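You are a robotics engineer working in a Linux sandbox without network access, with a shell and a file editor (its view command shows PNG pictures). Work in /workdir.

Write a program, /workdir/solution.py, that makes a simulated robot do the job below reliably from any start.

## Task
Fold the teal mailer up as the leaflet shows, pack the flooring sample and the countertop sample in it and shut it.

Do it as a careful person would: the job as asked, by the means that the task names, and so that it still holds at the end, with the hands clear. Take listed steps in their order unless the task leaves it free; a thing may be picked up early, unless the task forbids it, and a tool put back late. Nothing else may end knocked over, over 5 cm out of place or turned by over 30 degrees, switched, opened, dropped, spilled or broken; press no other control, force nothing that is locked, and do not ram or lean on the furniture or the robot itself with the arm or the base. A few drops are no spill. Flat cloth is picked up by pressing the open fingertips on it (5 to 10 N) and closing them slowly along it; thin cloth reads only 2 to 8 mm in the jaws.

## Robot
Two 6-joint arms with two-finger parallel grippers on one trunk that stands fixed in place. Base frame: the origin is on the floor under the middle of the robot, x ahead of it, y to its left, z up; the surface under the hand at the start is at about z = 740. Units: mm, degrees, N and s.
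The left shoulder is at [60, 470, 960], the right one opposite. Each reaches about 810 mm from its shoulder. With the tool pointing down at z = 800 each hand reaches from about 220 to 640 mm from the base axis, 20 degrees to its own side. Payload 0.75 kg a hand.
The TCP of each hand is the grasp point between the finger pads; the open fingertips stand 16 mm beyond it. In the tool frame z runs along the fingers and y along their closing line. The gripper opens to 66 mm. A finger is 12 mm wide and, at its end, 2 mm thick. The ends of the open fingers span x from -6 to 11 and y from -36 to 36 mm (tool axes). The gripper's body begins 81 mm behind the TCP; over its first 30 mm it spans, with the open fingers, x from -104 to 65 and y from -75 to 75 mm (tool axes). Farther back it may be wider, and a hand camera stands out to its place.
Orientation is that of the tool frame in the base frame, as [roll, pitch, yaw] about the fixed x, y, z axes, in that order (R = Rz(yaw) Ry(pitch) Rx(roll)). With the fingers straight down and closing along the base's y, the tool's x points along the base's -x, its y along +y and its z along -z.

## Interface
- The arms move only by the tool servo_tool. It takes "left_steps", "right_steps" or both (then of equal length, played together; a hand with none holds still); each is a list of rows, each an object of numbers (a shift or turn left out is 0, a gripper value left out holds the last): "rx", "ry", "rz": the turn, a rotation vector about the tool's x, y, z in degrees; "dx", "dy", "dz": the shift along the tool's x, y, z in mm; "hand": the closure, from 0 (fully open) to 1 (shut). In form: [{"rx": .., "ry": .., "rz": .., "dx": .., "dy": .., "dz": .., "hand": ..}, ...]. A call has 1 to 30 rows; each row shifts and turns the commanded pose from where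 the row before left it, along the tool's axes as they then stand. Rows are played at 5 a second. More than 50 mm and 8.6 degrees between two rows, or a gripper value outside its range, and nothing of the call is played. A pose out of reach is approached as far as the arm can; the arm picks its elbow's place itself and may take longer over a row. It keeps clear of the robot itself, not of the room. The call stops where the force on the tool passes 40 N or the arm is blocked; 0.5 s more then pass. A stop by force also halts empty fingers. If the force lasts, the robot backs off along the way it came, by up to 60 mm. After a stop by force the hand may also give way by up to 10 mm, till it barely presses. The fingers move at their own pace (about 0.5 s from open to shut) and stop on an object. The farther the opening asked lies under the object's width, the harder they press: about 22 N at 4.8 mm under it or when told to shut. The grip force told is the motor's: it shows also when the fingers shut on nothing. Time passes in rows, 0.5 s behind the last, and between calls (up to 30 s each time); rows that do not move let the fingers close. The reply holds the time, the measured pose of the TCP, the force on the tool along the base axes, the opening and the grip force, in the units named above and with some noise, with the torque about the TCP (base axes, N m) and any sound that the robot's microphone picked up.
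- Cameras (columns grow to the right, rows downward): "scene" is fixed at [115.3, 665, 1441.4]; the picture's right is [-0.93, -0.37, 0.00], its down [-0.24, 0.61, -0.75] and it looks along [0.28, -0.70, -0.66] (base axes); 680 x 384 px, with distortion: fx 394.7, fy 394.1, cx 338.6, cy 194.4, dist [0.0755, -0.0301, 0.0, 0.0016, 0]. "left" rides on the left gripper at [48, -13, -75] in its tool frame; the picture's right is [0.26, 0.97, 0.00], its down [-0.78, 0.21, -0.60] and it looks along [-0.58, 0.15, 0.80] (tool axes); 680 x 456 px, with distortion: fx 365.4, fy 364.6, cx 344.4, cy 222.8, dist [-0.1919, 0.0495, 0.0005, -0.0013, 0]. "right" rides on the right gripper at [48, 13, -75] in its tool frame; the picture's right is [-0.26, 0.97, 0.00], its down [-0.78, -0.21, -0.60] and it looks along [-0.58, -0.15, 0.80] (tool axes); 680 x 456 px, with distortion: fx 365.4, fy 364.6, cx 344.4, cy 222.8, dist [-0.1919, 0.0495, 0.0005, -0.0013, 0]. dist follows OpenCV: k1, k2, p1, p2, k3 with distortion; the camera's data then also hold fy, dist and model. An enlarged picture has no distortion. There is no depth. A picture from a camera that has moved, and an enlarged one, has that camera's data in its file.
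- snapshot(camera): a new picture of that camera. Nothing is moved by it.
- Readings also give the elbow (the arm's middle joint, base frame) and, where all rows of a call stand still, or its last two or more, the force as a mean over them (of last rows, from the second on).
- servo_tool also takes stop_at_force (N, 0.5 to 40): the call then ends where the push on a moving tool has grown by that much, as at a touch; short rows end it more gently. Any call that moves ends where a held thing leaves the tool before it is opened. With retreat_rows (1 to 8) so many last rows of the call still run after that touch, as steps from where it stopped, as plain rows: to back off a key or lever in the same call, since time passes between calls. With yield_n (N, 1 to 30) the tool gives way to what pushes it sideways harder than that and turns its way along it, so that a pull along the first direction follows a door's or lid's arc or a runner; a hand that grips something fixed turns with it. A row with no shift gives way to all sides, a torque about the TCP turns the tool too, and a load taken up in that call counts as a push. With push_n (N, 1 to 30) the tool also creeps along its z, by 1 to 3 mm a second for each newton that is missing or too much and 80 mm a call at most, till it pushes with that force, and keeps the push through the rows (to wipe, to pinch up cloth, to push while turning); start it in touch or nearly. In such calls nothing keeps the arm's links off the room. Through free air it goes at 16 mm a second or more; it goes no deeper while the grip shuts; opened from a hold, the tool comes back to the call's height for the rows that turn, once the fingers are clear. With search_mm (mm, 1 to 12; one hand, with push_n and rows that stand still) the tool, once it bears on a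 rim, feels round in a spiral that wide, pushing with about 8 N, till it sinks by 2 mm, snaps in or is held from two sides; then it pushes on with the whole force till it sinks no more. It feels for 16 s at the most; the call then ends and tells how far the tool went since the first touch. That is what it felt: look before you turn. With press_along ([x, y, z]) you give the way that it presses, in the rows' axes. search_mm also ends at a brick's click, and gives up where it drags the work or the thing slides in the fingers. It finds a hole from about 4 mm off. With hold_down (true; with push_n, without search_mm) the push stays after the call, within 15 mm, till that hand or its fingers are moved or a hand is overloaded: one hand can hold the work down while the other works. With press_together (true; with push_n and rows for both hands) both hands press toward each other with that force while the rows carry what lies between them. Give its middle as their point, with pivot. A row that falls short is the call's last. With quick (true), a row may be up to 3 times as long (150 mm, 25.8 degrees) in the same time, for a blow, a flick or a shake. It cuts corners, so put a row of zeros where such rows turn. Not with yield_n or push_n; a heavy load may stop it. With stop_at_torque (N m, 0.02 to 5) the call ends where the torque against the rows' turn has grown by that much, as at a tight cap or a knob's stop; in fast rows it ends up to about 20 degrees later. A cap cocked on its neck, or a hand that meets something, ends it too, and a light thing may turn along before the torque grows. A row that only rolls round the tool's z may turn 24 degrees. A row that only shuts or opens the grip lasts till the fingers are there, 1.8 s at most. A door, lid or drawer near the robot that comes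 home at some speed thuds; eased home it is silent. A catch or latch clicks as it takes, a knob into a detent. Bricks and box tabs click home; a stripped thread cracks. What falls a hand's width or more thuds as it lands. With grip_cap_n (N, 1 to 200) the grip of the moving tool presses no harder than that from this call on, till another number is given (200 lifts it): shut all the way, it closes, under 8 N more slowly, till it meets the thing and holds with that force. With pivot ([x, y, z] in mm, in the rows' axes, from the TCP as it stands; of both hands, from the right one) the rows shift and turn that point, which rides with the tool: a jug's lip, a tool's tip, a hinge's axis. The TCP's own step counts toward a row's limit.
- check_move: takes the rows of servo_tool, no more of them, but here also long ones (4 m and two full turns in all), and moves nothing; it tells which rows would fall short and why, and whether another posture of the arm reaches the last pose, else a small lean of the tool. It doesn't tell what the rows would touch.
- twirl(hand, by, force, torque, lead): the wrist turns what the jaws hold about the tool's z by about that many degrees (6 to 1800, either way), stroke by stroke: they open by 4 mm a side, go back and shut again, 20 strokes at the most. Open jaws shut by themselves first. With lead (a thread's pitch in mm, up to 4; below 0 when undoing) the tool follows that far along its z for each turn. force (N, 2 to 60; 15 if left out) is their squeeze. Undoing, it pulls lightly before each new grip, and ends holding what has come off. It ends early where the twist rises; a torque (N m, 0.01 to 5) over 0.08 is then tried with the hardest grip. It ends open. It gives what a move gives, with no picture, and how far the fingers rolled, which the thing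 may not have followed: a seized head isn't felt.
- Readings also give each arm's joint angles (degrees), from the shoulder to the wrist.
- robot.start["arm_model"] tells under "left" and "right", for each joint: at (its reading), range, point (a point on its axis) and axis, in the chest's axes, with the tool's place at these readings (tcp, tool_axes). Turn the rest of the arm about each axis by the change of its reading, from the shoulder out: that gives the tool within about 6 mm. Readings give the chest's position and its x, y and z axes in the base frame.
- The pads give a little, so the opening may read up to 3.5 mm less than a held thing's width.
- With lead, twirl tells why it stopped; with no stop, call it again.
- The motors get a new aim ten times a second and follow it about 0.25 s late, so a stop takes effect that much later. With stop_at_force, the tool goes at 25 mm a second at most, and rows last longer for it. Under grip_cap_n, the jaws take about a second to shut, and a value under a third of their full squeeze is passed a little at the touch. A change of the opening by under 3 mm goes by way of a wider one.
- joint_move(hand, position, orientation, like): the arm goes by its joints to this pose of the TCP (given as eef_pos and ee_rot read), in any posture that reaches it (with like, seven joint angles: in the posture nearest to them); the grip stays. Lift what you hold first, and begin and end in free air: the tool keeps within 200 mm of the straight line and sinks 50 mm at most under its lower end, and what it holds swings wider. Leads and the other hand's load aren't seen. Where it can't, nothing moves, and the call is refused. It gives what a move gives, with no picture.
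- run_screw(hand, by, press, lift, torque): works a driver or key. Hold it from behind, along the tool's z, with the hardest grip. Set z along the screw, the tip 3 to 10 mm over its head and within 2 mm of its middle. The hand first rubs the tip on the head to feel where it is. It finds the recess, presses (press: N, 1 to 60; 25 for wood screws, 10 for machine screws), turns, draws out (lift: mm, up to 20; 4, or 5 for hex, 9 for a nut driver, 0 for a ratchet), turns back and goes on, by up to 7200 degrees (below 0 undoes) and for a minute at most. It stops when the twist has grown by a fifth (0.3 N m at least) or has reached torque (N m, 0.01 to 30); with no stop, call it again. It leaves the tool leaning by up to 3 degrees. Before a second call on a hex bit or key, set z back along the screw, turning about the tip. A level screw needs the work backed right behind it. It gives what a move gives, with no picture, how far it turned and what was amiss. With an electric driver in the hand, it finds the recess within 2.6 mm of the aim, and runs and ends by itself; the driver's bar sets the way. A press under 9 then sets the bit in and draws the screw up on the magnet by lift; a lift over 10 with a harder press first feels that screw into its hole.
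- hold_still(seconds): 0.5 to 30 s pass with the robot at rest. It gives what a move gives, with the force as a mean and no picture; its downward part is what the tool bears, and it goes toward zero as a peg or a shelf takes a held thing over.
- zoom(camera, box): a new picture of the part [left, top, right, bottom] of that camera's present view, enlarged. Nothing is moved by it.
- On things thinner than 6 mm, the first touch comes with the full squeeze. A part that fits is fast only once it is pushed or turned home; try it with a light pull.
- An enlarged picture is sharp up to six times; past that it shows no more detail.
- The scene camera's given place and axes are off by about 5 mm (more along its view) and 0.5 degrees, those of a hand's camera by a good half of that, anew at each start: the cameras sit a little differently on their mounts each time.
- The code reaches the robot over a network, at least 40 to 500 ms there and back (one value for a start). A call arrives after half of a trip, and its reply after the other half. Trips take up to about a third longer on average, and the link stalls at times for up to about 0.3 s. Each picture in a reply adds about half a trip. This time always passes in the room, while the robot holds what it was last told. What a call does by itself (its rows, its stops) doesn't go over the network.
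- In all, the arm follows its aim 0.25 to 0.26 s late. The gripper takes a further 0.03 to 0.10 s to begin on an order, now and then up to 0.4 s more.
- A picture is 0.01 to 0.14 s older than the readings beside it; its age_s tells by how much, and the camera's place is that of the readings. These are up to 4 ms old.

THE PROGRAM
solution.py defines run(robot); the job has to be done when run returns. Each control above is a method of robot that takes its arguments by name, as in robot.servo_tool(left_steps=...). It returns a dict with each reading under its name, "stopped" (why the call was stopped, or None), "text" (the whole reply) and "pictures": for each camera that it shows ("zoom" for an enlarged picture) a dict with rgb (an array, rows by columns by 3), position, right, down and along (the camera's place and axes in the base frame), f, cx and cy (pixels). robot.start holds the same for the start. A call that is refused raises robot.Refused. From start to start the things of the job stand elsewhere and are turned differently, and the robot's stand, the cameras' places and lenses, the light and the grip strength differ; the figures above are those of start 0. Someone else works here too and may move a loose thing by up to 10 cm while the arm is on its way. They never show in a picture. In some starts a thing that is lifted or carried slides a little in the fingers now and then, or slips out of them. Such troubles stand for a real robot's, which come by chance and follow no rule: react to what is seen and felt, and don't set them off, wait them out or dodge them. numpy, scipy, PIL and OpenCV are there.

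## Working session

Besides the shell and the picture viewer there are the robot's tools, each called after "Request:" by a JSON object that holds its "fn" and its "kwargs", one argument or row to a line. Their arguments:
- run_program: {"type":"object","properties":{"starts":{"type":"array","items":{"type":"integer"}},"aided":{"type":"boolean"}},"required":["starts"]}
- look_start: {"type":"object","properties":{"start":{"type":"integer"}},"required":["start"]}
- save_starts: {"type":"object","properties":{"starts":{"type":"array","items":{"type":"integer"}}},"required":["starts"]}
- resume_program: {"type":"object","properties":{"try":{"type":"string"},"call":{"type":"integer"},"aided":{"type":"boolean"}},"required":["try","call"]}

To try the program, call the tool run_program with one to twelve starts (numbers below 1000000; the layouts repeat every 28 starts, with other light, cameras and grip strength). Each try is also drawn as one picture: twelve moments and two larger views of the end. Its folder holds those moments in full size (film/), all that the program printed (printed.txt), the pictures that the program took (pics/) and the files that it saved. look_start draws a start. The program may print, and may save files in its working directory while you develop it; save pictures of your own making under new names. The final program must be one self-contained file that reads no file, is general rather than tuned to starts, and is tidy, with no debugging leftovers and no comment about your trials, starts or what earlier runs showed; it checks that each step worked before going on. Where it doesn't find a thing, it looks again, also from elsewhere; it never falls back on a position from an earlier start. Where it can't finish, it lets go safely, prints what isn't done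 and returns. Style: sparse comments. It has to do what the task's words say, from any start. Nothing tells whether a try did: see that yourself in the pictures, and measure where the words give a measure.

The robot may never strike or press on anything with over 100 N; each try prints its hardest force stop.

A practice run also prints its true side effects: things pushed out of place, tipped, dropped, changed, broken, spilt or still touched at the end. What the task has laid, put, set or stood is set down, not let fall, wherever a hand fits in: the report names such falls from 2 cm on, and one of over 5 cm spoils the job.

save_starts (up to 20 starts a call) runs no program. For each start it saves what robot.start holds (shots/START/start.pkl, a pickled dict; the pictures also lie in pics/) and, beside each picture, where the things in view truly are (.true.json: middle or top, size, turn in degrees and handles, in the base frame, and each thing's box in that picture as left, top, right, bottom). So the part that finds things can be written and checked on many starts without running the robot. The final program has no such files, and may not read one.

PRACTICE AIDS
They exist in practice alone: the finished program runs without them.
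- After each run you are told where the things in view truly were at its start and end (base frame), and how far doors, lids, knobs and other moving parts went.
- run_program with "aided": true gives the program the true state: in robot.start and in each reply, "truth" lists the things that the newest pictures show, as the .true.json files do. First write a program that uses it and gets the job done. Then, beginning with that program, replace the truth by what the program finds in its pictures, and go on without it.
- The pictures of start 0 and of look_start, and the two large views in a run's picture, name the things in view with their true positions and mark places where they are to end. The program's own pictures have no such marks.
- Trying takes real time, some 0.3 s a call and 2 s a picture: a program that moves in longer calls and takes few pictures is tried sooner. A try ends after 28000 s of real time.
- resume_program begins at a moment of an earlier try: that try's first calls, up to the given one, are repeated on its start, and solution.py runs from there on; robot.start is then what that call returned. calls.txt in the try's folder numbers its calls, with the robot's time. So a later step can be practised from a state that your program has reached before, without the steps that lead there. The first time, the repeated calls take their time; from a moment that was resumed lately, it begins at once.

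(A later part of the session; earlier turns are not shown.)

```bash
cd /workdir; cat src/c_sight.py; sed -n 1,330p src/d_job.py
```

```text
# ---------------------------------------------------------------- keeping track of things

SCENE = 0
AHEAD = np.array([1.0, 0, 0])
# How far off a camera's mount (mm, degrees), an arm's joints (degrees) and its tool (mm) may be.
ERRORS = {SCENE: np.array([5, 5, 9, .5, .5, .5]),
          **dict.fromkeys(NAME, np.array([3, 3, 3, .35, .35, .35, 1.5, 1.5, 1.5, 3, 3, 3, 3, 5, 2]))}
# Poses that calibrate a hand: its place, the way it leans, by how much, and the side of its camera.
# Directions are (ahead, outward, up).
TOUR = (((-50, 70, 60), (0, 1), 0, (0, 1)), ((10, 60, 160), (0, 1), 15, (-1, 0)),
        ((50, 130, 60), (0, 1), 0, (-1, 0)), ((70, 80, 90), (-1, 0), 25, (-1, 0)),
        ((60, 170, 80), (.5, 1), 45, (-1, 0)), ((70, 90, 140), (.3, 1), 60, (-1, 0)),
        ((40, 90, 140), (0, 1), 20, (-1, 0)), ((0, 30, 110), (0, 1), 28, (-.2, -1)),
        ((20, 100, 130), (0, 1), 10, (1, 1)), ((150, 80, 130), (0, 1), 25, (1, 0)))


def outward(side):
    return np.array([0.0, -side, 0])


def sided(side, ahead, out, up=0):
    return ahead * AHEAD + out * outward(side) + up * UP


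def leaning(toward, degrees, camera):
    """Fingers down, the hand leaning over toward one direction, its camera on the side of another."""
    c, s = cs(degrees)
    return frame(-c * UP - s * unit(toward), np.asarray(camera, float))


def bent(state, angles):
    state = state.copy()
    for crease, angle in angles.items():
        state[MAILER.index[crease]] = angle
    return state


def anywhere(crease, expected, low, high):
    """Guesses for the angle of a crease, the expected one first."""
    return [{crease: angle} for angle in (expected, *range(low, high + 1, 10))]


class Sight:
    """The cameras' calibration and the mailer's state as last seen."""

    def __init__(self, robot):
        self.robot, self.arms = robot, Arms(robot)
        self.calibration = {camera: np.zeros(len(spread)) for camera, spread in ERRORS.items()}
        self.state = np.r_[320, -20, TABLE, 0, 0, -90, np.zeros(len(MAILER.index))]
        self.scene = self.view(SCENE)

    def angle(self, crease):
        return self.state[MAILER.index[crease]]

    def view(self, camera):
        name = NAME.get(camera, 'scene')
        return View(self.robot.snapshot(camera=name)['pictures'][name], self.arms, camera, self.calibration[camera])

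    def zoomed(self, shape, state):
        """The scene camera's view, enlarged around a thing."""
        pixels = self.scene.project(shape.edges(state, self.scene.eye)[0])[0]
        size = np.array(self.scene.clear.shape[::-1])
        low = np.clip(pixels.min(0) - 16, 0, size - 70)
        box = [int(k) for k in (*low, *np.clip(pixels.max(0) + 16, low + 60, size - 1))]
        picture = self.robot.zoom(camera='scene', box=box)['pictures']['zoom']
        return View(picture, self.arms, SCENE, self.calibration[SCENE])

    def rest(self, *sides, out=260, ahead=320):
        """Takes hands to the sides, from where their cameras see the mailer."""
        for side in sides:
            self.arms[side].tip = TIP
        self.arms.together({side: [(sided(side, ahead, out, TABLE + 170), leaning(AHEAD, 0, outward(side)), OPENING, FREE)]
                            for side in sides}, swing=7, rest=1)

    def stand_back(self, *sides):
        """Takes hands to where their cameras see the mailer with its lid up."""
        for side in sides:
            self.arms[side].tip = TIP
        self.arms.together({side: [(sided(side, self.state[0] + 10, 335, TABLE + 220), leaning(outward(side), 24, outward(side)),
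                                    OPENING, FREE)] for side in sides}, swing=7, rest=1)

    def outline(self, view):
        """The flat blank's outline in the view of a camera that is not yet calibrated."""
        state = search(MAILER, [view], self.state, grid(48, 48, 6), range(-12, 13, 3), 8)
        loose = abs(view.side)
        return track(MAILER, [view], state, np.r_[20, 20, 8 * loose, 3 * loose, 3 * loose, 8, np.zeros(len(state) - 6)])

    def find_blank(self):
        for out, ahead in ((260, 320), (180, 420), (340, 280)):
            self.rest(LEFT, RIGHT, out=out, ahead=ahead)
            views = [self.view(camera) for camera in ERRORS]
            self.state[[0, 1, 5]] = 320, -20, -90
            self.state = search(MAILER, views, self.state, grid(156, 228, 12), range(-66, 67, 6), 12)
            if sum(fit.hits > 60 and fit.share > .7 for fit in map(self.outline, views)) > 1:
                return
        raise Failed('the mailer was not found')

    def tour(self):
        """Views of the blank from many postures of both arms, or None if it was moved meanwhile."""
        middle = np.r_[np.clip(self.state[:2], (290, -50), (340, 50)), TABLE]
        views = [self.zoomed(MAILER, self.state), self.view(LEFT), self.view(RIGHT)]
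        for side in NAME:
            for place, toward, degrees, camera in TOUR:
                axes = leaning(sided(side, *toward), degrees, sided(side, *camera))
                self.arms.go(side, (middle + sided(side, *place), axes), swing=7, rest=2)
                views.append(self.view(side))
            self.rest(side)
        views.append(self.zoomed(MAILER, self.state))
        first, last = self.outline(views[0]), self.outline(views[-1])
        return views if np.abs(first.state - last.state).max() < 5 else None

    def adjust(self, matches, scales):
        """Finds the cameras' and arms' errors, with the blank's place, that explain all the outlines seen."""
        cuts = np.cumsum([6, *map(len, ERRORS.values())])[:-1]

        def misses(x):
            place, *errors = np.split(x, cuts)
            state, errors = np.r_[place, self.state[6:]], dict(zip(ERRORS, errors))
            return np.concatenate([m.misses(MAILER, state, m.view.corrected(errors[m.view.side])) for m in matches])

        spread = np.concatenate([(30, 30, 0, 0, 0, 10), *ERRORS.values()])
        x = np.concatenate([self.state[:6], *self.calibration.values()])
        prior = x * (np.arange(len(x)) < 6)
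        for scale in scales:
            x = solve(misses, x, prior, spread, scale, 1)
        self.state[:6], *errors = np.split(x, cuts)
        self.calibration = dict(zip(ERRORS, errors))
        return np.median(np.abs(misses(x)))

    def calibrate(self):
        for _ in range(3):
            self.find_blank()
            views = self.tour()
            if views is None:
                continue
            self.adjust([fit.matches[0] for fit in map(self.outline, views) if fit.share > .7], (30, 10, 3, 1.5))
            for view in (*views, self.scene):
                view.pose = view.corrected(self.calibration[view.side])
            if self.adjust([view.match(MAILER, self.state, 4) for view in views], (1, 1)) < 1.2:
                break
        else:
            raise Failed('the cameras could not be calibrated on the mailer')
        for side in NAME:
            arm, errors = self.arms[side], self.calibration[side]
            arm.offsets, arm.shift = errors[6:12], base_shift(side, errors[6:12], errors[12:])

    def fit(self, views, state, guesses):
        """Picks the best of each list of guesses at creases, then fits the mailer's outline."""
        spread = np.r_[8, 8, .7, 1.2, 1.2, 3, np.where(state[6:] == 90, 0, 4)]
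        for _ in range(2 if guesses else 1):
            for options in guesses:
                states = [bent(state, option) for option in options]
                scores = np.array([sum(view.overlap(MAILER, s) for view in views) for s in states])
                scores[0] += 150
                state = states[scores.argmax()]
                spread = bent(spread, dict.fromkeys(options[0], 10))
            state[2:5] = TABLE, 0, 0
            fit = track(MAILER, views, state, spread)
            state = fit.state
        return fit

    def look(self, *guesses):
        """Brings the mailer's state up to date; tells how far it lay from where it was thought to be."""
        for reach in (120, 240):
            views = [self.zoomed(MAILER, self.state) if reach < 200 else self.view(SCENE), self.view(LEFT), self.view(RIGHT)]
            fit = self.fit(views, self.state.copy(), guesses)
            if fit.share < .75:
                moved = search(MAILER, views, fit.state, grid(reach, reach, 8), range(-35, 36, 5), 9)
                fit = max(fit, self.fit(views, moved, guesses), key=lambda f: f.hits)
            if fit.hits * (fit.share - .45) > 6:
                shift, self.state = np.linalg.norm((fit.state - self.state)[[0, 1, 5]] * (1, 1, 2)), fit.state
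                return shift
        raise Failed('the mailer was lost from sight')

    def fit_sample(self, shape, view, state, part):
        """The sample's state if the view shows that part of its outline near the given one, else None."""
        fit = track(shape, [view], state, np.array([10, 10, 1, 0, 0, 12]), (12, 9, 6, 4, 3))
        return fit.state if fit.share > .8 and fit.hits > part * len(shape.points) else None

    def peer(self, hand, point, height, gap=OPENING):
        """A view down on a point of the table, between the fingers."""
        reach = (point + sided(hand, -50, -28) - shoulder(hand))[:2]
        x, y = shoulder(hand)[:2] + reach * min(1, 460 / np.linalg.norm(reach))
        self.arms.go(hand, ((np.clip(x, 225, 485), y, TABLE + height), leaning(AHEAD, 25, -AHEAD), gap), swing=7, rest=4)
        return self.view(hand)

    def find_sample(self, shape, side):
        """Looks for a sample on the table, on its own side first; gives its state."""
        for hand in (side, -side):
            middle, shifts = sided(hand, 390, 270, TABLE), grid(200, 248, 8)
            for ahead, out in ((400, 350), (480, 280), (330, 250), (380, 440)):
                views = [self.peer(hand, sided(hand, ahead, out), 240, gap) for gap in (0, OPENING)] + [self.view(SCENE)]
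                guess = search(shape, views, np.r_[middle, 0, 0, 0], shifts, range(0, 180, 15), 6)
                view = self.peer(hand, guess[:3], 185)
                state = self.fit_sample(shape, view, search(shape, [view], guess, grid(40, 40, 4), range(0, 180, 10), 5), .8)
                if state is not None:
                    return state
                shifts = shifts[np.linalg.norm(middle + shifts - guess[:3], axis=1) > 25]
            self.rest(hand)
        raise Failed(f'the {shape.name} was not found')


# ---------------------------------------------------------------- the job

HALF_DEPTH, WALL, LID = 56.6, 65.2, 109.2
# Where the mailer is put (x, y, yaw) so that the hands can get at a part of it.
FOR_BACK, FOR_EARS, FOR_FRONT, FOR_LID = (305, 0, -90), (316, 0, -90), (333, 15, -56), (340, 0, -90)
FOR_SIDE = {RIGHT: (313, 25, -75), LEFT: (305, -15, -105)}
# The blank sweeps the table this far to either side.
WORK_WIDTH = 275
# Nearer to the robot's plate than this, a hand on the table has to lean away from it.
NEAR = PLATE_EDGE + 90


def crease_force(length, angle, radius):
    """About what it takes to bend a crease of that length, at that distance from it."""
    return .074 * length * (min(angle, 12) + .38 * max(0, angle - 12)) / radius


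class Flap:
    """A flap that lies on the table, and the open hand that works on it with one finger."""

    def __init__(self, job, crease, lean, camera):
        self.job, self.lean, self.camera = job, lean, camera
        if crease == 'front':
            self.side, self.hinge, self.length, self.width = RIGHT, (55, -HALF_DEPTH), 65, 180
            self.ways = (0, -1), (1, 0)
        else:
            self.side = crease[1]
            u, v, self.length, self.width = {'back ear': (90, 82, 50.2, 60), 'inner': (165, 0, 61, 107)}[crease[0]]
            self.hinge, self.ways = (self.side * u, v), ((self.side, 0), (0, -1))
        corner = TIP[0] + 5 * camera * np.sign(lean)
        self.outer_tip = np.array([corner, np.sign(self.axes(0)[:, 1] @ self.out) * OPENING / 2, TIP[2]])

    @property
    def out(self):
        return self.job.way(*self.ways[0])

    def at(self, out, z):
        return self.job.at(*self.hinge, z) + out * self.out

    def axes(self, tilt):
        toward = self.job.way(*self.ways[1])
        return rot(np.cross(UP, self.out), tilt) @ leaning(toward, self.lean, self.camera * toward)


class Job(Sight):

    def __init__(self, robot):
        super().__init__(robot)
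        self.samples = {}

    # ------------------------------------------------------------ the mailer's frame

    @property
    def u(self):
        return np.array([*cs(self.state[5]), 0])

    @property
    def v(self):
        return np.cross(UP, self.u)

    def way(self, u, v):
        return u * self.u + v * self.v

    def at(self, u, v, z):
        return np.r_[self.state[:2], TABLE + z] + self.way(u, v)

    def across(self, side, lean, tilt=0):
        """A hand that closes along v and leans to its side."""
        return rot(self.u, tilt) @ leaning(side * self.u, lean, -side * self.u)

    def along(self, lean, tilt=0):
        """A hand that closes along u and leans toward the front."""
        return rot(self.v, tilt) @ leaning(-self.v, lean, -self.v)

    def lies_at(self, place, within):
        return np.linalg.norm((self.state[[0, 1, 5]] - place) * (1, 1, 2)) < within

    def way_to(self, place, point):
        """The points that one on the mailer passes, and the turns so far, as the mailer slides to a place."""
        shift, spin = np.r_[place[:2] - self.state[:2], 0], place[2] - self.state[5]
        middle, count = self.at(0, 0, 0), int(2 + abs(spin) / 8)
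        return [(middle + shift * t + rot(UP, spin * t) @ (point - middle), rot(UP, spin * t))
                for t in np.arange(1, count + 1) / count]

    # ------------------------------------------------------------ trying and checking

    def until(self, what, action, done=None, tries=4):
        """Repeats an action till it is seen to be done or, if it checks itself, till it runs through."""
        for _ in range(tries):
            try:
                action()
                if not done:
                    return
            except Failed:
                self.withdraw(LEFT, RIGHT)
                self.look()
            if done and done():
                return
        raise Failed(f'could not {what}')

    def withdraw(self, *sides):
        for side in sides:
            arm = self.arms[side]
            with suppress(Failed):
                if arm.point[2] < TABLE + 150:
                    self.arms.release(side, min(OPENING, arm.gap + 25), 50)
                    self.arms.lift(side, height=max(130, arm.goal[2] - TABLE))
        self.rest(*sides)

    def still_there(self):
        """A last look before a hand closes in."""
        if self.look() > 25:
            raise Failed('the mailer was moved')

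    def stands(self, crease, low, high):
        """Looks whether a crease's angle is in the range."""
        self.look(anywhere(crease, (low + high) / 2, 0, 110))
        return low <= self.angle(crease) <= high

    # ------------------------------------------------------------ moving and holding the mailer

    def press_on(self, spots, axes, force):
        """Puts shut fingers on the blank."""
        for side in spots:
            self.arms[side].tip = TIP
        self.arms.together({side: [(self.at(*spot, 90), axes[side], 0, FREE)] for side, spot in spots.items()}, swing=7, rest=1)
        self.still_there()
        self.arms.together({side: [(self.at(*spot, 8),)] for side, spot in spots.items()})
        self.arms.land(spots, force)

    def hold_floor(self, side, spot, axes, force):
        self.press_on({side: spot}, {side: axes}, force)
        self.arms.calm(side)

    def drag(self, place):
        """Slides the flat blank on the table with a finger on each side flap."""
        def awkward(side, spot):
            points = [self.at(*spot, 0), self.way_to(place, self.at(*spot, 0))[-1][0]]
            reach = max(np.linalg.norm((p + 55 * outward(side) - shoulder(side))[:2]) for p in points)
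            return max(0, reach - 510) / 30 + max(0, 290 - min(p[0] for p in points)) / 20 + abs(spot[0]) / 300

        def pushing(side):
            start = self.arms[side].point
            points = [p for p, _ in self.way_to(place, start)]
            end = points[-1] + .12 * (points[-1] - start)
            force = 5 * (end - start) / max(10, np.linalg.norm(end - start)) - 12 * UP
            return [(p, None, None, force) for p in (*points, end)]

        spots = {side: min(((side * u, v) for u in (125, 195) for v in (40, 0, -35)), key=lambda s: awkward(side, s))
                 for side in NAME}
        self.press_on(spots, {side: leaning(sided(side, 2 * (self.at(*spot, 0)[0] < NEAR), 1), 15, -AHEAD)
                              for side, spot in spots.items()}, 10)
        self.arms.together({side: pushing(side) for side in NAME}, step=10)
        self.state[[0, 1, 5]] = place
        self.arms.lift(LEFT, RIGHT)

    def bring(self, place, within=14):
        """Slides the mailer to a place, by a wall or an ear if one stands."""
        def slide():
            ears = [side for side in (LEFT, RIGHT) if self.angle(('back ear', side)) > 80]
            if ears:
                if self.angle('back') > 70:
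                    self.hold_front(ears[0], 10, 20)
                else:
                    self.hold_upright(ears[0], 85, 85)
                self.carry(ears[0], place)
                self.arms.release(ears[0], 30, 90)
            else:
                self.drag(place)
            self.rest(LEFT, RIGHT)
            self.look()

        if not self.lies_at(place, within):
            self.until('slide the mailer', slide, lambda: self.lies_at(place, within), 6)

    def hold_front(self, side, u, lean=28):
        """Holds the mailer down by its front wall; that is set just short of upright, for the rims to pass inside it."""
        self.arms[side].tip = TIP
        axes = self.across(side, lean, 1.3)
        spot = lambda: self.at(side * u, -HALF_DEPTH - 1, 51)
        self.arms.go(side, (spot() + 60 * UP - 30 * axes[:, 2], axes, 42, FREE), swing=7, rest=1)
        self.still_there()
        axes = self.across(side, lean, 1.3)
        self.arms.go(side, (spot() - 35 * axes[:, 2], axes), (spot(),))
        self.arms.settle(side, 1)
        self.arms.pinch(side)
        self.arms.press(side, 16)

    def hold_upright(self, side, u, v):
        """Pinches a side wall or a back ear."""
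        self.arms[side].tip = TIP
        self.arms.go(side, (self.at(side * u, v, 95), self.along(8, -side * 2), 30, FREE), swing=7, rest=1)
        self.still_there()
        self.arms.go(side, (self.at(side * u, v, 75), self.along(8, -side * 2)), (self.at(side * u, v, 28),), step=15)
        self.arms.settle(side, 2)
        self.arms.pinch(side)

    def carry(self, side, place):
        """Slides the mailer with the hand that holds it."""
        arm = self.arms[side]
        self.arms.go(side, *[(p + UP, spin @ arm.axes, None, FREE) for p, spin in self.way_to(place, arm.goal)], step=8, swing=3)
        self.arms.settle(side)
        self.state[[0, 1, 5]] = place

    # ------------------------------------------------------------ flaps that lie flat

    def pry(self, crease, lean, camera, cap, top=30, rate=2.5):
        """Clamps a flap between one finger at its edge and one behind its crease, and rocks it up."""
        flap = Flap(self, crease, lean, camera)
        side, arms = flap.side, self.arms
        arm = arms[side]
        arm.tip = outer = flap.outer_tip
        inner = outer * (1, -1, 1)
        arms.go(side, (flap.at(flap.length + 9, 70), flap.axes(6), OPENING, FREE), swing=7, rest=1)
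        self.still_there()
        arms.go(side, (flap.at(flap.length + 9, 5), flap.axes(6)))
        arms.land([side], 12)
        arm.shift = arm.shift - (arm.point[2] - TABLE) * UP
        edge = arm.point

        # The inner finger's height on the card tells how the hand is really tilted.
        arm.tip, pivot = inner, edge + flap.axes(2.6) @ (inner - outer)
        arms.go(side, (pivot, flap.axes(2.6), None, -12 * UP), (pivot, flap.axes(-1.5)))
        skew = np.degrees((arm.point[2] - TABLE - 2.6) / 67)

        # The outer finger nudges the blank, so that it is right at the edge.
        arm.tip = outer
        arms.go(side, (edge + 2 * UP, flap.axes(6 + skew), None, FREE))
        arms.skim(side, flap.at(flap.length - 4, 0))
        arms.land([side], 12, 1.5)
        edge = arm.point
        if edge[2] > TABLE + 1.8:
            raise Failed('the finger got on top of the flap')
        self.state[:2] += flap.out[:2] * ((edge - flap.at(flap.length, 0)) @ flap.out)
        arm.tip, pivot = inner, edge + flap.axes(2.6 + skew) @ (inner - outer)
        load = -20.5 * UP - 3.5 * flap.out
        arms.go(side, (pivot, flap.axes(2.6 + skew), None, -12 * UP), (pivot, flap.axes(2 + skew), None, -20.5 * UP))
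        arms.go(side, *[(pivot - k * flap.out, None, OPENING - 2 * k, load) for k in range(4)], (pivot - 3 * flap.out, None, 0),
                rest=2, grip_cap_n=cap)
        arm.tip = inner * (1, (arm.gap + 2) / OPENING, 1)
        pivot = arm.stay()
        arms.go(side, (pivot, flap.axes(-10), None, load), swing=2.5)
        arms.go(side, (pivot, flap.axes(-top), None, load), swing=rate, rest=10)
        if arm.gap < 30:
            raise Failed('the flap slipped off the finger')
        arms.go(side, (pivot, None, OPENING, -3 * UP), (pivot, None, None, FREE), (pivot + 15 * UP,), (pivot + 80 * UP, flap.axes(0)))
        arms.grip(side, OPENING, 0)
        self.state = bent(self.state, {crease: .3 * top})

    def fold(self, crease, lean, camera, tilt, end, step, dwell):
        """Gets a finger under a pried flap and folds it far over, as the card springs back."""
        flap = Flap(self, crease, lean, camera)
        side, length = flap.side, flap.length
        self.arms[side].tip = flap.outer_tip
        radius = length - 12
        force = lambda t: crease_force(flap.width, t, radius)
        arc = lambda t, r=radius: flap.at(r * cs(t)[0], 2 + r * cs(t)[1])
        push = lambda t: force(t) * (UP * cs(t)[0] - flap.out * cs(t)[1])
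        over = lambda *span: [(arc(t), None, None, push(t)) for t in np.linspace(*span)]
        rising = [(flap.at(length * cs(t)[0] - 2 - cs(tilt)[1] * min(12, t), max(2, length * cs(t)[1] - 12 * cs(tilt)[0])),
                   None, None, -flap.out * max(7, force(t))) for t in range(4, 76 - tilt, 7)]
        start = self.angle(crease)
        if start < 35:
            self.arms.go(side, (flap.at(length + 8, 80), flap.axes(tilt), OPENING, FREE), (flap.at(length + 8, 5),))
            self.arms.skim(side, flap.at(length - 1, 0))
            self.arms.go(side, *rising, *over(85 - tilt, 120, 6), step=step)
        else:
            beside = length * cs(start)[0] + 18
            self.arms.go(side, (flap.at(beside, 100), flap.axes(tilt), OPENING, FREE), (flap.at(beside, radius * cs(start)[1]),))
            self.arms.go(side, *over(start, 120, 6), step=step)
        # The blank turns a little about the finger that holds it.
        self.state = bent(self.state, {crease: 120})
        self.look()
        self.arms.go(side, *over(125, end, 6), step=step)
        self.arms.wait(dwell)
        self.arms.go(side, *[(arc(t), None, None, push(t) * max(0, t - 110) / 70) for t in np.arange(end - 16, 79, -15)],
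                     (arc(75, length + 8), None, None, FREE), (arc(80, length + 45),), step=20)

    def fold_back_ear(self, side):
        ear = 'back ear', side

        def action():
            self.bring(FOR_BACK, 24)
            if self.angle(ear) < 20:
                self.pry(ear, 15, 1, 8)
            self.hold_floor(-side, (-side * 50, 10), leaning(outward(-side), 30, -AHEAD), 20)
            self.fold(ear, 0, 1, 8, 168, 10, 7)
            self.arms.lift(-side)
            self.rest(LEFT, RIGHT)

        self.until(f'fold the {NAME[side]} back ear', action, lambda: self.stands(ear, 85, 115), 5)

    def fold_front(self):
        end = 146

        def action():
            nonlocal end
            self.bring(FOR_FRONT)
            if self.angle('front') < 20:
                self.pry('front', 0, -1, 12, 19, .6)
            self.hold_floor(LEFT, (-48, 24), leaning(self.way(-1, .4), 26, -self.v), 22)
            self.fold('front', 10, -1, 12, end, 2.5, 10)
            end = min(end + 5, 160)
            self.arms.lift(LEFT)
            self.rest(LEFT, RIGHT)

        self.until('fold the front wall', action, lambda: self.stands('front', 86, 100), 10)

    def sweep_front_ear(self, side):
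        """Sweeps the ear round to the wall's inside and pinches its crease."""
        self.arms[side].tip = TIP
        axes, radius = self.across(side, 15, 2), 36

        def at(t, gap=None, up=0):
            u, v = radius * np.array(cs(t))
            gap = max(0, v + 10) if gap is None else gap
            return (self.at(side * (90 + u), v - 59 - gap / 2, np.interp(t, (20, 70), (48, 40)) + up),
                    rot(self.u, np.interp(t, (-10, 50), (-17, 0))) @ axes, gap)

        def push(t):
            return crease_force(60, max(0, t), radius) * self.way(-side * cs(t)[1], cs(t)[0]) * (t < 125)

        self.arms.go(side, (*at(-52, 0, 55), FREE), at(-52), swing=7)
        self.arms.go(side, *[(*at(t), push(t)) for t in (*range(-38, 106, 13), 120, 130, 140)], step=12)
        self.arms.go(side, at(150, 20), at(162, 10), (at(180, 0)[0] + 1.5 * self.v, axes, 0), rest=25)
        if self.arms[side].gap > 4:
            self.state = bent(self.state, {('front ear', side): 100})
        self.arms.go(side, at(160, 18), *map(at, (140, 120, 100, 85)), at(85, None, 60), step=15)
```

```bash
cd /workdir; sed -n 331,620p src/d_job.py
```

```text
    def fold_front_ear(self, side):
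        def action():
            self.bring(FOR_EARS)
            self.hold_front(-side, 42)
            self.sweep_front_ear(side)
            self.arms.release(-side, 40)
            self.rest(LEFT, RIGHT)
            self.look()

        self.until(f'fold the {NAME[side]} front ear', action, lambda: self.angle(('front ear', side)) > 80)

    def pry_side(self, side):
        def action():
            self.bring(FOR_EARS, 24)
            self.pry(('inner', side), 0, 1, 9)
            self.rest(side)
            self.look()

        self.until(f'lift the {NAME[side]} side flap', action, tries=5)

    # ------------------------------------------------------------ back and side walls

    def haul_back_wall(self):
        """Pinches the left back ear and swings the wall up by it till the ear meets the floor; keeps hold."""
        arm, start = self.arms[LEFT], max(0, self.angle('back'))
        arm.tip = TIP
        ear = lambda t: self.at(-87, HALF_DEPTH + 39 * (cs(t)[0] - cs(t)[1]), 1.5 + 39 * (cs(t)[0] + cs(t)[1]))
        axes = lambda t: self.along(min(t, 88) - 46)
        self.arms.go(LEFT, (ear(start) + 70 * UP, axes(max(35, start)), 30, FREE), (ear(start) + 25 * UP,), (ear(start), axes(start)))
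        self.arms.settle(LEFT)
        self.arms.pinch(LEFT)
        off = arm.point - ear(start)
        self.arms.go(LEFT, *[(ear(t) + off, axes(t), 0, -UP * np.interp(t, (40, 80), (2, 10))) for t in np.linspace(start, 95, 13)[1:]],
                     step=2.5, swing=2)
        self.arms.calm(LEFT)

    def raise_back_wall(self):
        def action():
            self.hold_front(RIGHT, 40)
            self.carry(RIGHT, FOR_SIDE[RIGHT])
            self.arms.press(RIGHT, 16)
            self.look()
            self.haul_back_wall()
            self.arms.release(RIGHT, 40, 90)
            self.arms.press(LEFT, 21)
            if not self.stands('back', 84, 100):
                self.withdraw(LEFT, RIGHT)
                self.stands('back', 20, 60)
                raise Failed('the back wall is not upright')

        self.until('raise the back wall', action)

    def ease_back_wall(self, degrees):
        """Lets the held wall lean out a little, as the side wall's rim must pass inside it."""
        arm, hinge, spin = self.arms[LEFT], self.at(0, HALF_DEPTH, 1.5), rot(self.u, -degrees)
        self.arms.go(LEFT, (hinge + spin @ (arm.stay() - hinge), spin @ arm.axes, None, -7 * UP), step=1.5)
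        self.arms.settle(LEFT)
        self.arms.calm(LEFT)
        self.state[MAILER.index['back']] -= degrees

    def lean_lid_back(self):
        """Bends the lid back, so that its wings are out of the side flaps' way."""
        self.arms[RIGHT].tip = TIP
        at = lambda t, u, r, off=0: self.at(u, HALF_DEPTH - r * cs(t)[1] - off * cs(t)[0], 66.7 + r * cs(t)[0] - off * cs(t)[1])
        place = self.state[[0, 1, 5]]
        for _ in range(3):
            self.arms.go(RIGHT, (at(15, 65, 145), self.along(22, 30), 0, FREE), (at(8, -5, 145),), swing=7)
            self.arms.go(RIGHT, *[(at(t, -5, 150, 6),) for t in np.linspace(0, -60, 8)], step=7, rest=20)
            self.arms.go(RIGHT, *[(at(t, -5, 145, 6),) for t in np.linspace(-60, -15, 4)], (at(0, 95, 150),), step=15)
            self.stand_back(RIGHT)
            self.look(anywhere('lid', -32, -60, 10))
            if not self.lies_at(place, 20):
                self.hold_front(RIGHT, 40)
                self.carry(RIGHT, place)
                self.arms.release(RIGHT, 40, 90)
                self.rest(RIGHT)
                self.look()
            if self.angle('lid') < -22:
                return
        raise Failed('could not bend the lid back')

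    def lift_side(self, side):
        """Gets a finger under the side flap and creases the outer wall upright."""
        self.arms[side].tip = TIP + (0, np.sign(self.along(0)[:, 1] @ self.u) * side * OPENING / 2, 0)

        def at(u, z, tilt=45, inward=0):
            return self.at(side * u, -8, z), self.along(0, side * tilt), OPENING, -inward * side * self.u

        def arc(t):
            radius = np.interp(t, (0, 45), (122, 106))
            return at(95 + radius * cs(t)[0], 4 + radius * cs(t)[1], 45, 2 * cs(t)[1])

        self.arms.go(side, at(240, 110, 30), at(240, 25), at(238, 8), swing=7)
        self.arms.skim(side, self.at(side * 219, -8, 0), 3.5)
        self.arms.go(side, *map(arc, (8, 16, 24, 32, 42, 52, 62, 72, 82, 92)), step=6)
        self.arms.wait(4)
        self.arms.go(side, arc(70), arc(50), at(200, 75), at(235, 90, 40), step=12)

    def roll_side(self, side):
        """Rolls the inner wall over the ears and down, and works its tabs into their slots."""
        arms, arm = self.arms, self.arms[side]
        arm.tip = TIP

        def at(u, z, tilt, gap, inward=0, down=0):
            """A waypoint that has the inner fingertip at (u, z)."""
            c, s = gap / 2 * np.array(cs(tilt))
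            return self.at(side * (u + c), -8, z - s), self.along(8, side * tilt), gap, -inward * side * self.u - down * UP

        arms.go(side, at(215, 115, 45, OPENING), at(205, 66, 45, OPENING), swing=7)
        arms.go(side, *[at(u, z, 45, OPENING, 2 * (u < 100)) for u, z in ((175, 70), (150, 84), (128, 87), (88, 86), (72, 89))], step=6)
        arms.settle(side, 2)
        # The finger must drag away from the creases, or only the inner one bends.
        arms.go(side, at(59, 80, 38, 47, 3, 2), at(54, 66, 27, 46, 2, 3), at(56, 52, 18, 41, 1, 3), at(62, 39, 10, 33, 0, 3),
                step=3, swing=2.5)
        # The rim's crease has to take a set, or it holds the tabs up.
        arms.wait(18)
        arms.go(side, at(64, 26, 0, 30, 2, 2), at(64, 10, 0, 30), step=5)
        arms.settle(side, 2)
        for _ in range(3):
            gaps = (*range(29, 13, -1), *np.arange(13, 5.9, -.5))
            arms.go(side, *[at(94 - g, np.interp(g, (6, 30), (12, 10)), 0, g) for g in gaps], step=3, rest=2)
            wall = np.r_[arm.point[:2], arm.goal[2]]
            arms.go(side, *[(wall - .3 * k * UP, None, 6 + .3 * k) for k in range(20)])
            if 'click' in arms.heard:
                break
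            arms.go(side, at(64, 10, 0, 30))
        rim = np.r_[wall[:2], TABLE + 67]
        arms.go(side, (wall, None, 20), (rim + 14 * UP,), step=12)
        for inward in (2, 5):
            spot = rim - inward * side * self.u
            arms.go(side, (spot + 10 * UP, None, 0))
            arms.settle(side, 2)
            arms.go(side, *[(spot, None, None, -force * UP) for force in (0, 4, 10, 15, 19)], rest=4)
            arms.go(side, (spot + 2 * UP, None, None, FREE), (spot + 14 * UP,))
        arms.go(side, (rim + 32 * UP,))

    def look_at_side(self, side, *expected):
        self.arms[side].tip = TIP
        self.arms.go(side, (self.at(side * 115, -55, 150), self.along(0), OPENING, FREE), swing=7, rest=1)
        chain = [(name, side) for name in ('outer', 'rim', 'inner')]
        shapes = [expected, (0, 0, 0), (0, 0, 10), (86, 94, 86)] + [(a, b, b) for a in (30, 50, 70) for b in (5, 30, 55)]
        self.look([dict(zip(chain, angles)) for angles in shapes])
        return [self.angle(crease) for crease in chain]

    def fold_side(self, side):
        """The other hand holds the mailer throughout."""
        for _ in range(5):
            try:
                if self.angle(('outer', side)) < 20:
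                    self.lift_side(side)
                    if self.look_at_side(side, 48, 0, 12)[0] < 20:
                        self.pry(('inner', side), 0, 1, 9)
                        continue
                self.arms.heard = ''
                self.roll_side(side)
            except Failed:
                self.withdraw(side)
            outer, rim, inner = self.look_at_side(side, 86, 94, 86)
            if 'click' in self.arms.heard and outer > 75 and rim + inner > 150:
                self.state = bent(self.state, {(name, side): 90 for name in ('front ear', 'back ear', 'outer', 'rim', 'inner')})
                return
        raise Failed(f'could not lock the {NAME[side]} side wall')

    def fold_right_side(self):
        self.ease_back_wall(5)
        self.fold_side(RIGHT)

    def fold_left_side(self):
        self.until('take hold of the right wall', lambda: self.hold_upright(RIGHT, 90, 5))
        self.arms.release(LEFT, 26, 90)
        self.rest(LEFT, out=300)
        self.carry(RIGHT, FOR_SIDE[LEFT])
        self.arms.press(RIGHT, 16)
        self.look()
        self.fold_side(LEFT)
        self.rest(LEFT)
        self.carry(RIGHT, FOR_LID)
        self.arms.release(RIGHT, 26, 90)
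        self.rest(RIGHT)
        self.look()

    # ------------------------------------------------------------ samples

    def grasp(self, shape, state):
        """Takes a sample from the table across its width; gives the hand."""
        side = RIGHT if state[1] < 0 else LEFT
        arm = self.arms[side]
        arm.tip = TIP
        spot = lambda: np.r_[state[:2], TABLE + 8]
        ways = [frame(-UP, np.array([*cs(state[5] + half), 0])) for half in (0, 180)]
        axes = min(ways, key=lambda a: abs(arm.joints(spot(), a, np.array([40, 30, 70, 0, 60, 0.0]))[5] - 20))
        if state[0] < NEAR:
            length, width = axes[:, 0], axes[:, 1]
            axes = turn(np.cross(UP, 30 * length[0] * length + 10 * width[0] * width)) @ axes
        self.arms.go(side, (spot() - 100 * axes[:, 2] + 40 * axes[:, 0], axes, OPENING, FREE), swing=7, rest=2)
        seen = self.fit_sample(shape, self.view(side), state, .5)
        if seen is not None:
            axes, state = rot(UP, seen[5] - state[5]) @ axes, seen
            self.arms.go(side, (spot() + 60 * UP, axes), (spot() + 25 * UP,))
            self.arms.settle(side, 2)
            seen = self.fit_sample(shape, self.view(side), state, .15)
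        if seen is None or np.linalg.norm(seen[:2] - state[:2]) > 6:
            raise Failed(f'the {shape.name} was moved')
        self.arms.go(side, (spot(),), step=8)
        if arm.point[2] > TABLE + 13:
            raise Failed(f'a finger came down on the {shape.name}')
        self.arms.grip(side)
        self.holds(side, shape)
        return side

    def holds(self, side, shape):
        if abs(self.arms[side].gap + 1 - shape.width) > 4:
            raise Failed(f'the {shape.name} is not in the fingers')

    def set_down(self, side, shape, spot):
        """Lowers the held sample till it rests, with its underside at about that spot, and lets go."""
        self.arms.settle(side, 2)
        self.holds(side, shape)
        self.arms.go(side, (spot + 14 * UP,), step=8)
        self.arms.land([side], 2)
        self.holds(side, shape)
        self.arms.release(side, shape.width + 7, 100)

    def park(self, side, shape):
        """Lays the held sample lengthwise beside the working area."""
        arm, blank_edges = self.arms[side], MAILER.edges(self.state, UP)[0]
        spots = [sided(side, x, WORK_WIDTH + shape.width / 2 + 5, TABLE) for x in range(300, 500, 10)]
        crowded = lambda p: (np.abs(blank_edges - p)[:, :2] < (shape.length / 2 + 10, shape.width / 2 + 15)).all(1).any()
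        spot = min(spots, key=lambda p: abs(p[0] - arm.goal[0]) + 1000 * crowded(p))
        heading = np.degrees(np.arctan2(arm.axes[1, 0], arm.axes[0, 0]))
        self.arms.go(side, (arm.goal + 20 * UP,), (spot + 28 * UP, rot(UP, -wrap(heading, 180)) @ arm.axes), step=15)
        self.set_down(side, shape, spot)
        self.samples[shape.name] = np.r_[spot, 0, 0, 0]

    def lay_in(self, side, shape, height):
        self.arms.go(side, (self.arms[side].goal + 25 * UP,), step=15)
        self.arms.go(side, (self.at(side * 200, -10, 33), self.across(side, 0)), step=25)
        self.holds(side, shape)
        self.look()
        self.arms.go(side, (self.at(side * 180, 0, 95), self.across(side, 0)), (self.at(0, 3, 95),), step=20)
        self.set_down(side, shape, self.at(0, 3, height))

    def find_leaning(self, side, shape, height):
        """The state of a sample that has slipped and leans on a side wall, inside or outside, else None."""
        fits = []
        for rise, wall, ground in ((side, 85, height), (-side, 95, 0)):
            view = self.peer(side, self.at(side * wall - rise * 30, 0, 0), 185)
            for tilt in range(1, 76, 8):
                c, s = cs(tilt)
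                beyond = shape.length / 2 - min(shape.length, (68 - ground) / s)
                state = np.r_[self.at(side * wall + rise * c * beyond, 0, ground + s * shape.length / 2), 0, -rise * tilt, self.state[5]]
                state = search(shape, [view], state, np.outer(range(-24, 25, 4), self.v), range(-18, 19, 6), 5)
                fits.append(track(shape, [view], state, np.array([4, 4, 2, 0, 3, 6]), (6, 4, 3)))
        fit = max(fits, key=lambda f: f.hits)
        return fit.state if fit.hits > .6 * len(shape.points) and abs(fit.state[4]) > 14 else None

    def lay_flat(self, side, shape, state, height):
        """Takes a leaning sample by its middle, stands its lower end in the mailer and lowers it about that."""
        def at(tilt, up=0):
            c, s = cs(tilt)
            return self.at(np.sign(state[4]) * (shape.length / 2 * (1 - c) + 8 * s), 3, height + shape.length / 2 * s + 8 * c + up)

        middle, tilt = state[:3] + Shape.base(state)[:3, 2] * 8, abs(state[4])
        axes = rot(UP, state[5] - self.state[5]) @ self.across(side, 0)
        self.arms.go(side, (np.r_[middle[:2], TABLE + 150], axes), (np.r_[middle[:2], TABLE + 112],), swing=7)
        self.arms.settle(side, 2)
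        self.arms.go(side, (middle - 3 * UP,), step=8)
        self.arms.grip(side)
        self.holds(side, shape)
        lift = 80 - height if abs((middle - self.at(0, 0, 0)) @ self.u) > 90 else 8
        self.arms.go(side, (np.r_[middle[:2], at(tilt, lift)[2]],), (at(tilt, lift), self.across(side, 0)), step=15)
        self.arms.go(side, *[(at(t, -2),) for t in np.linspace(tilt, 0, 9)], step=8)
        self.set_down(side, shape, self.at(0, 3, height))

    def locate(self, shape, home):
        state = self.samples.pop(shape.name, None)
        return self.find_sample(shape, home) if state is None else state

    def make_room(self):
        """Moves aside the samples that lie where the blank will be swung."""
        for home, shape in SAMPLES.items():
            for _ in range(5):
                state = self.locate(shape, home)
                if np.abs(shape.edges(state, UP)[0][:, 1]).min() > WORK_WIDTH:
                    self.samples[shape.name] = state
                    break
                try:
                    self.park(self.grasp(shape, state), shape)
                except Failed:
```

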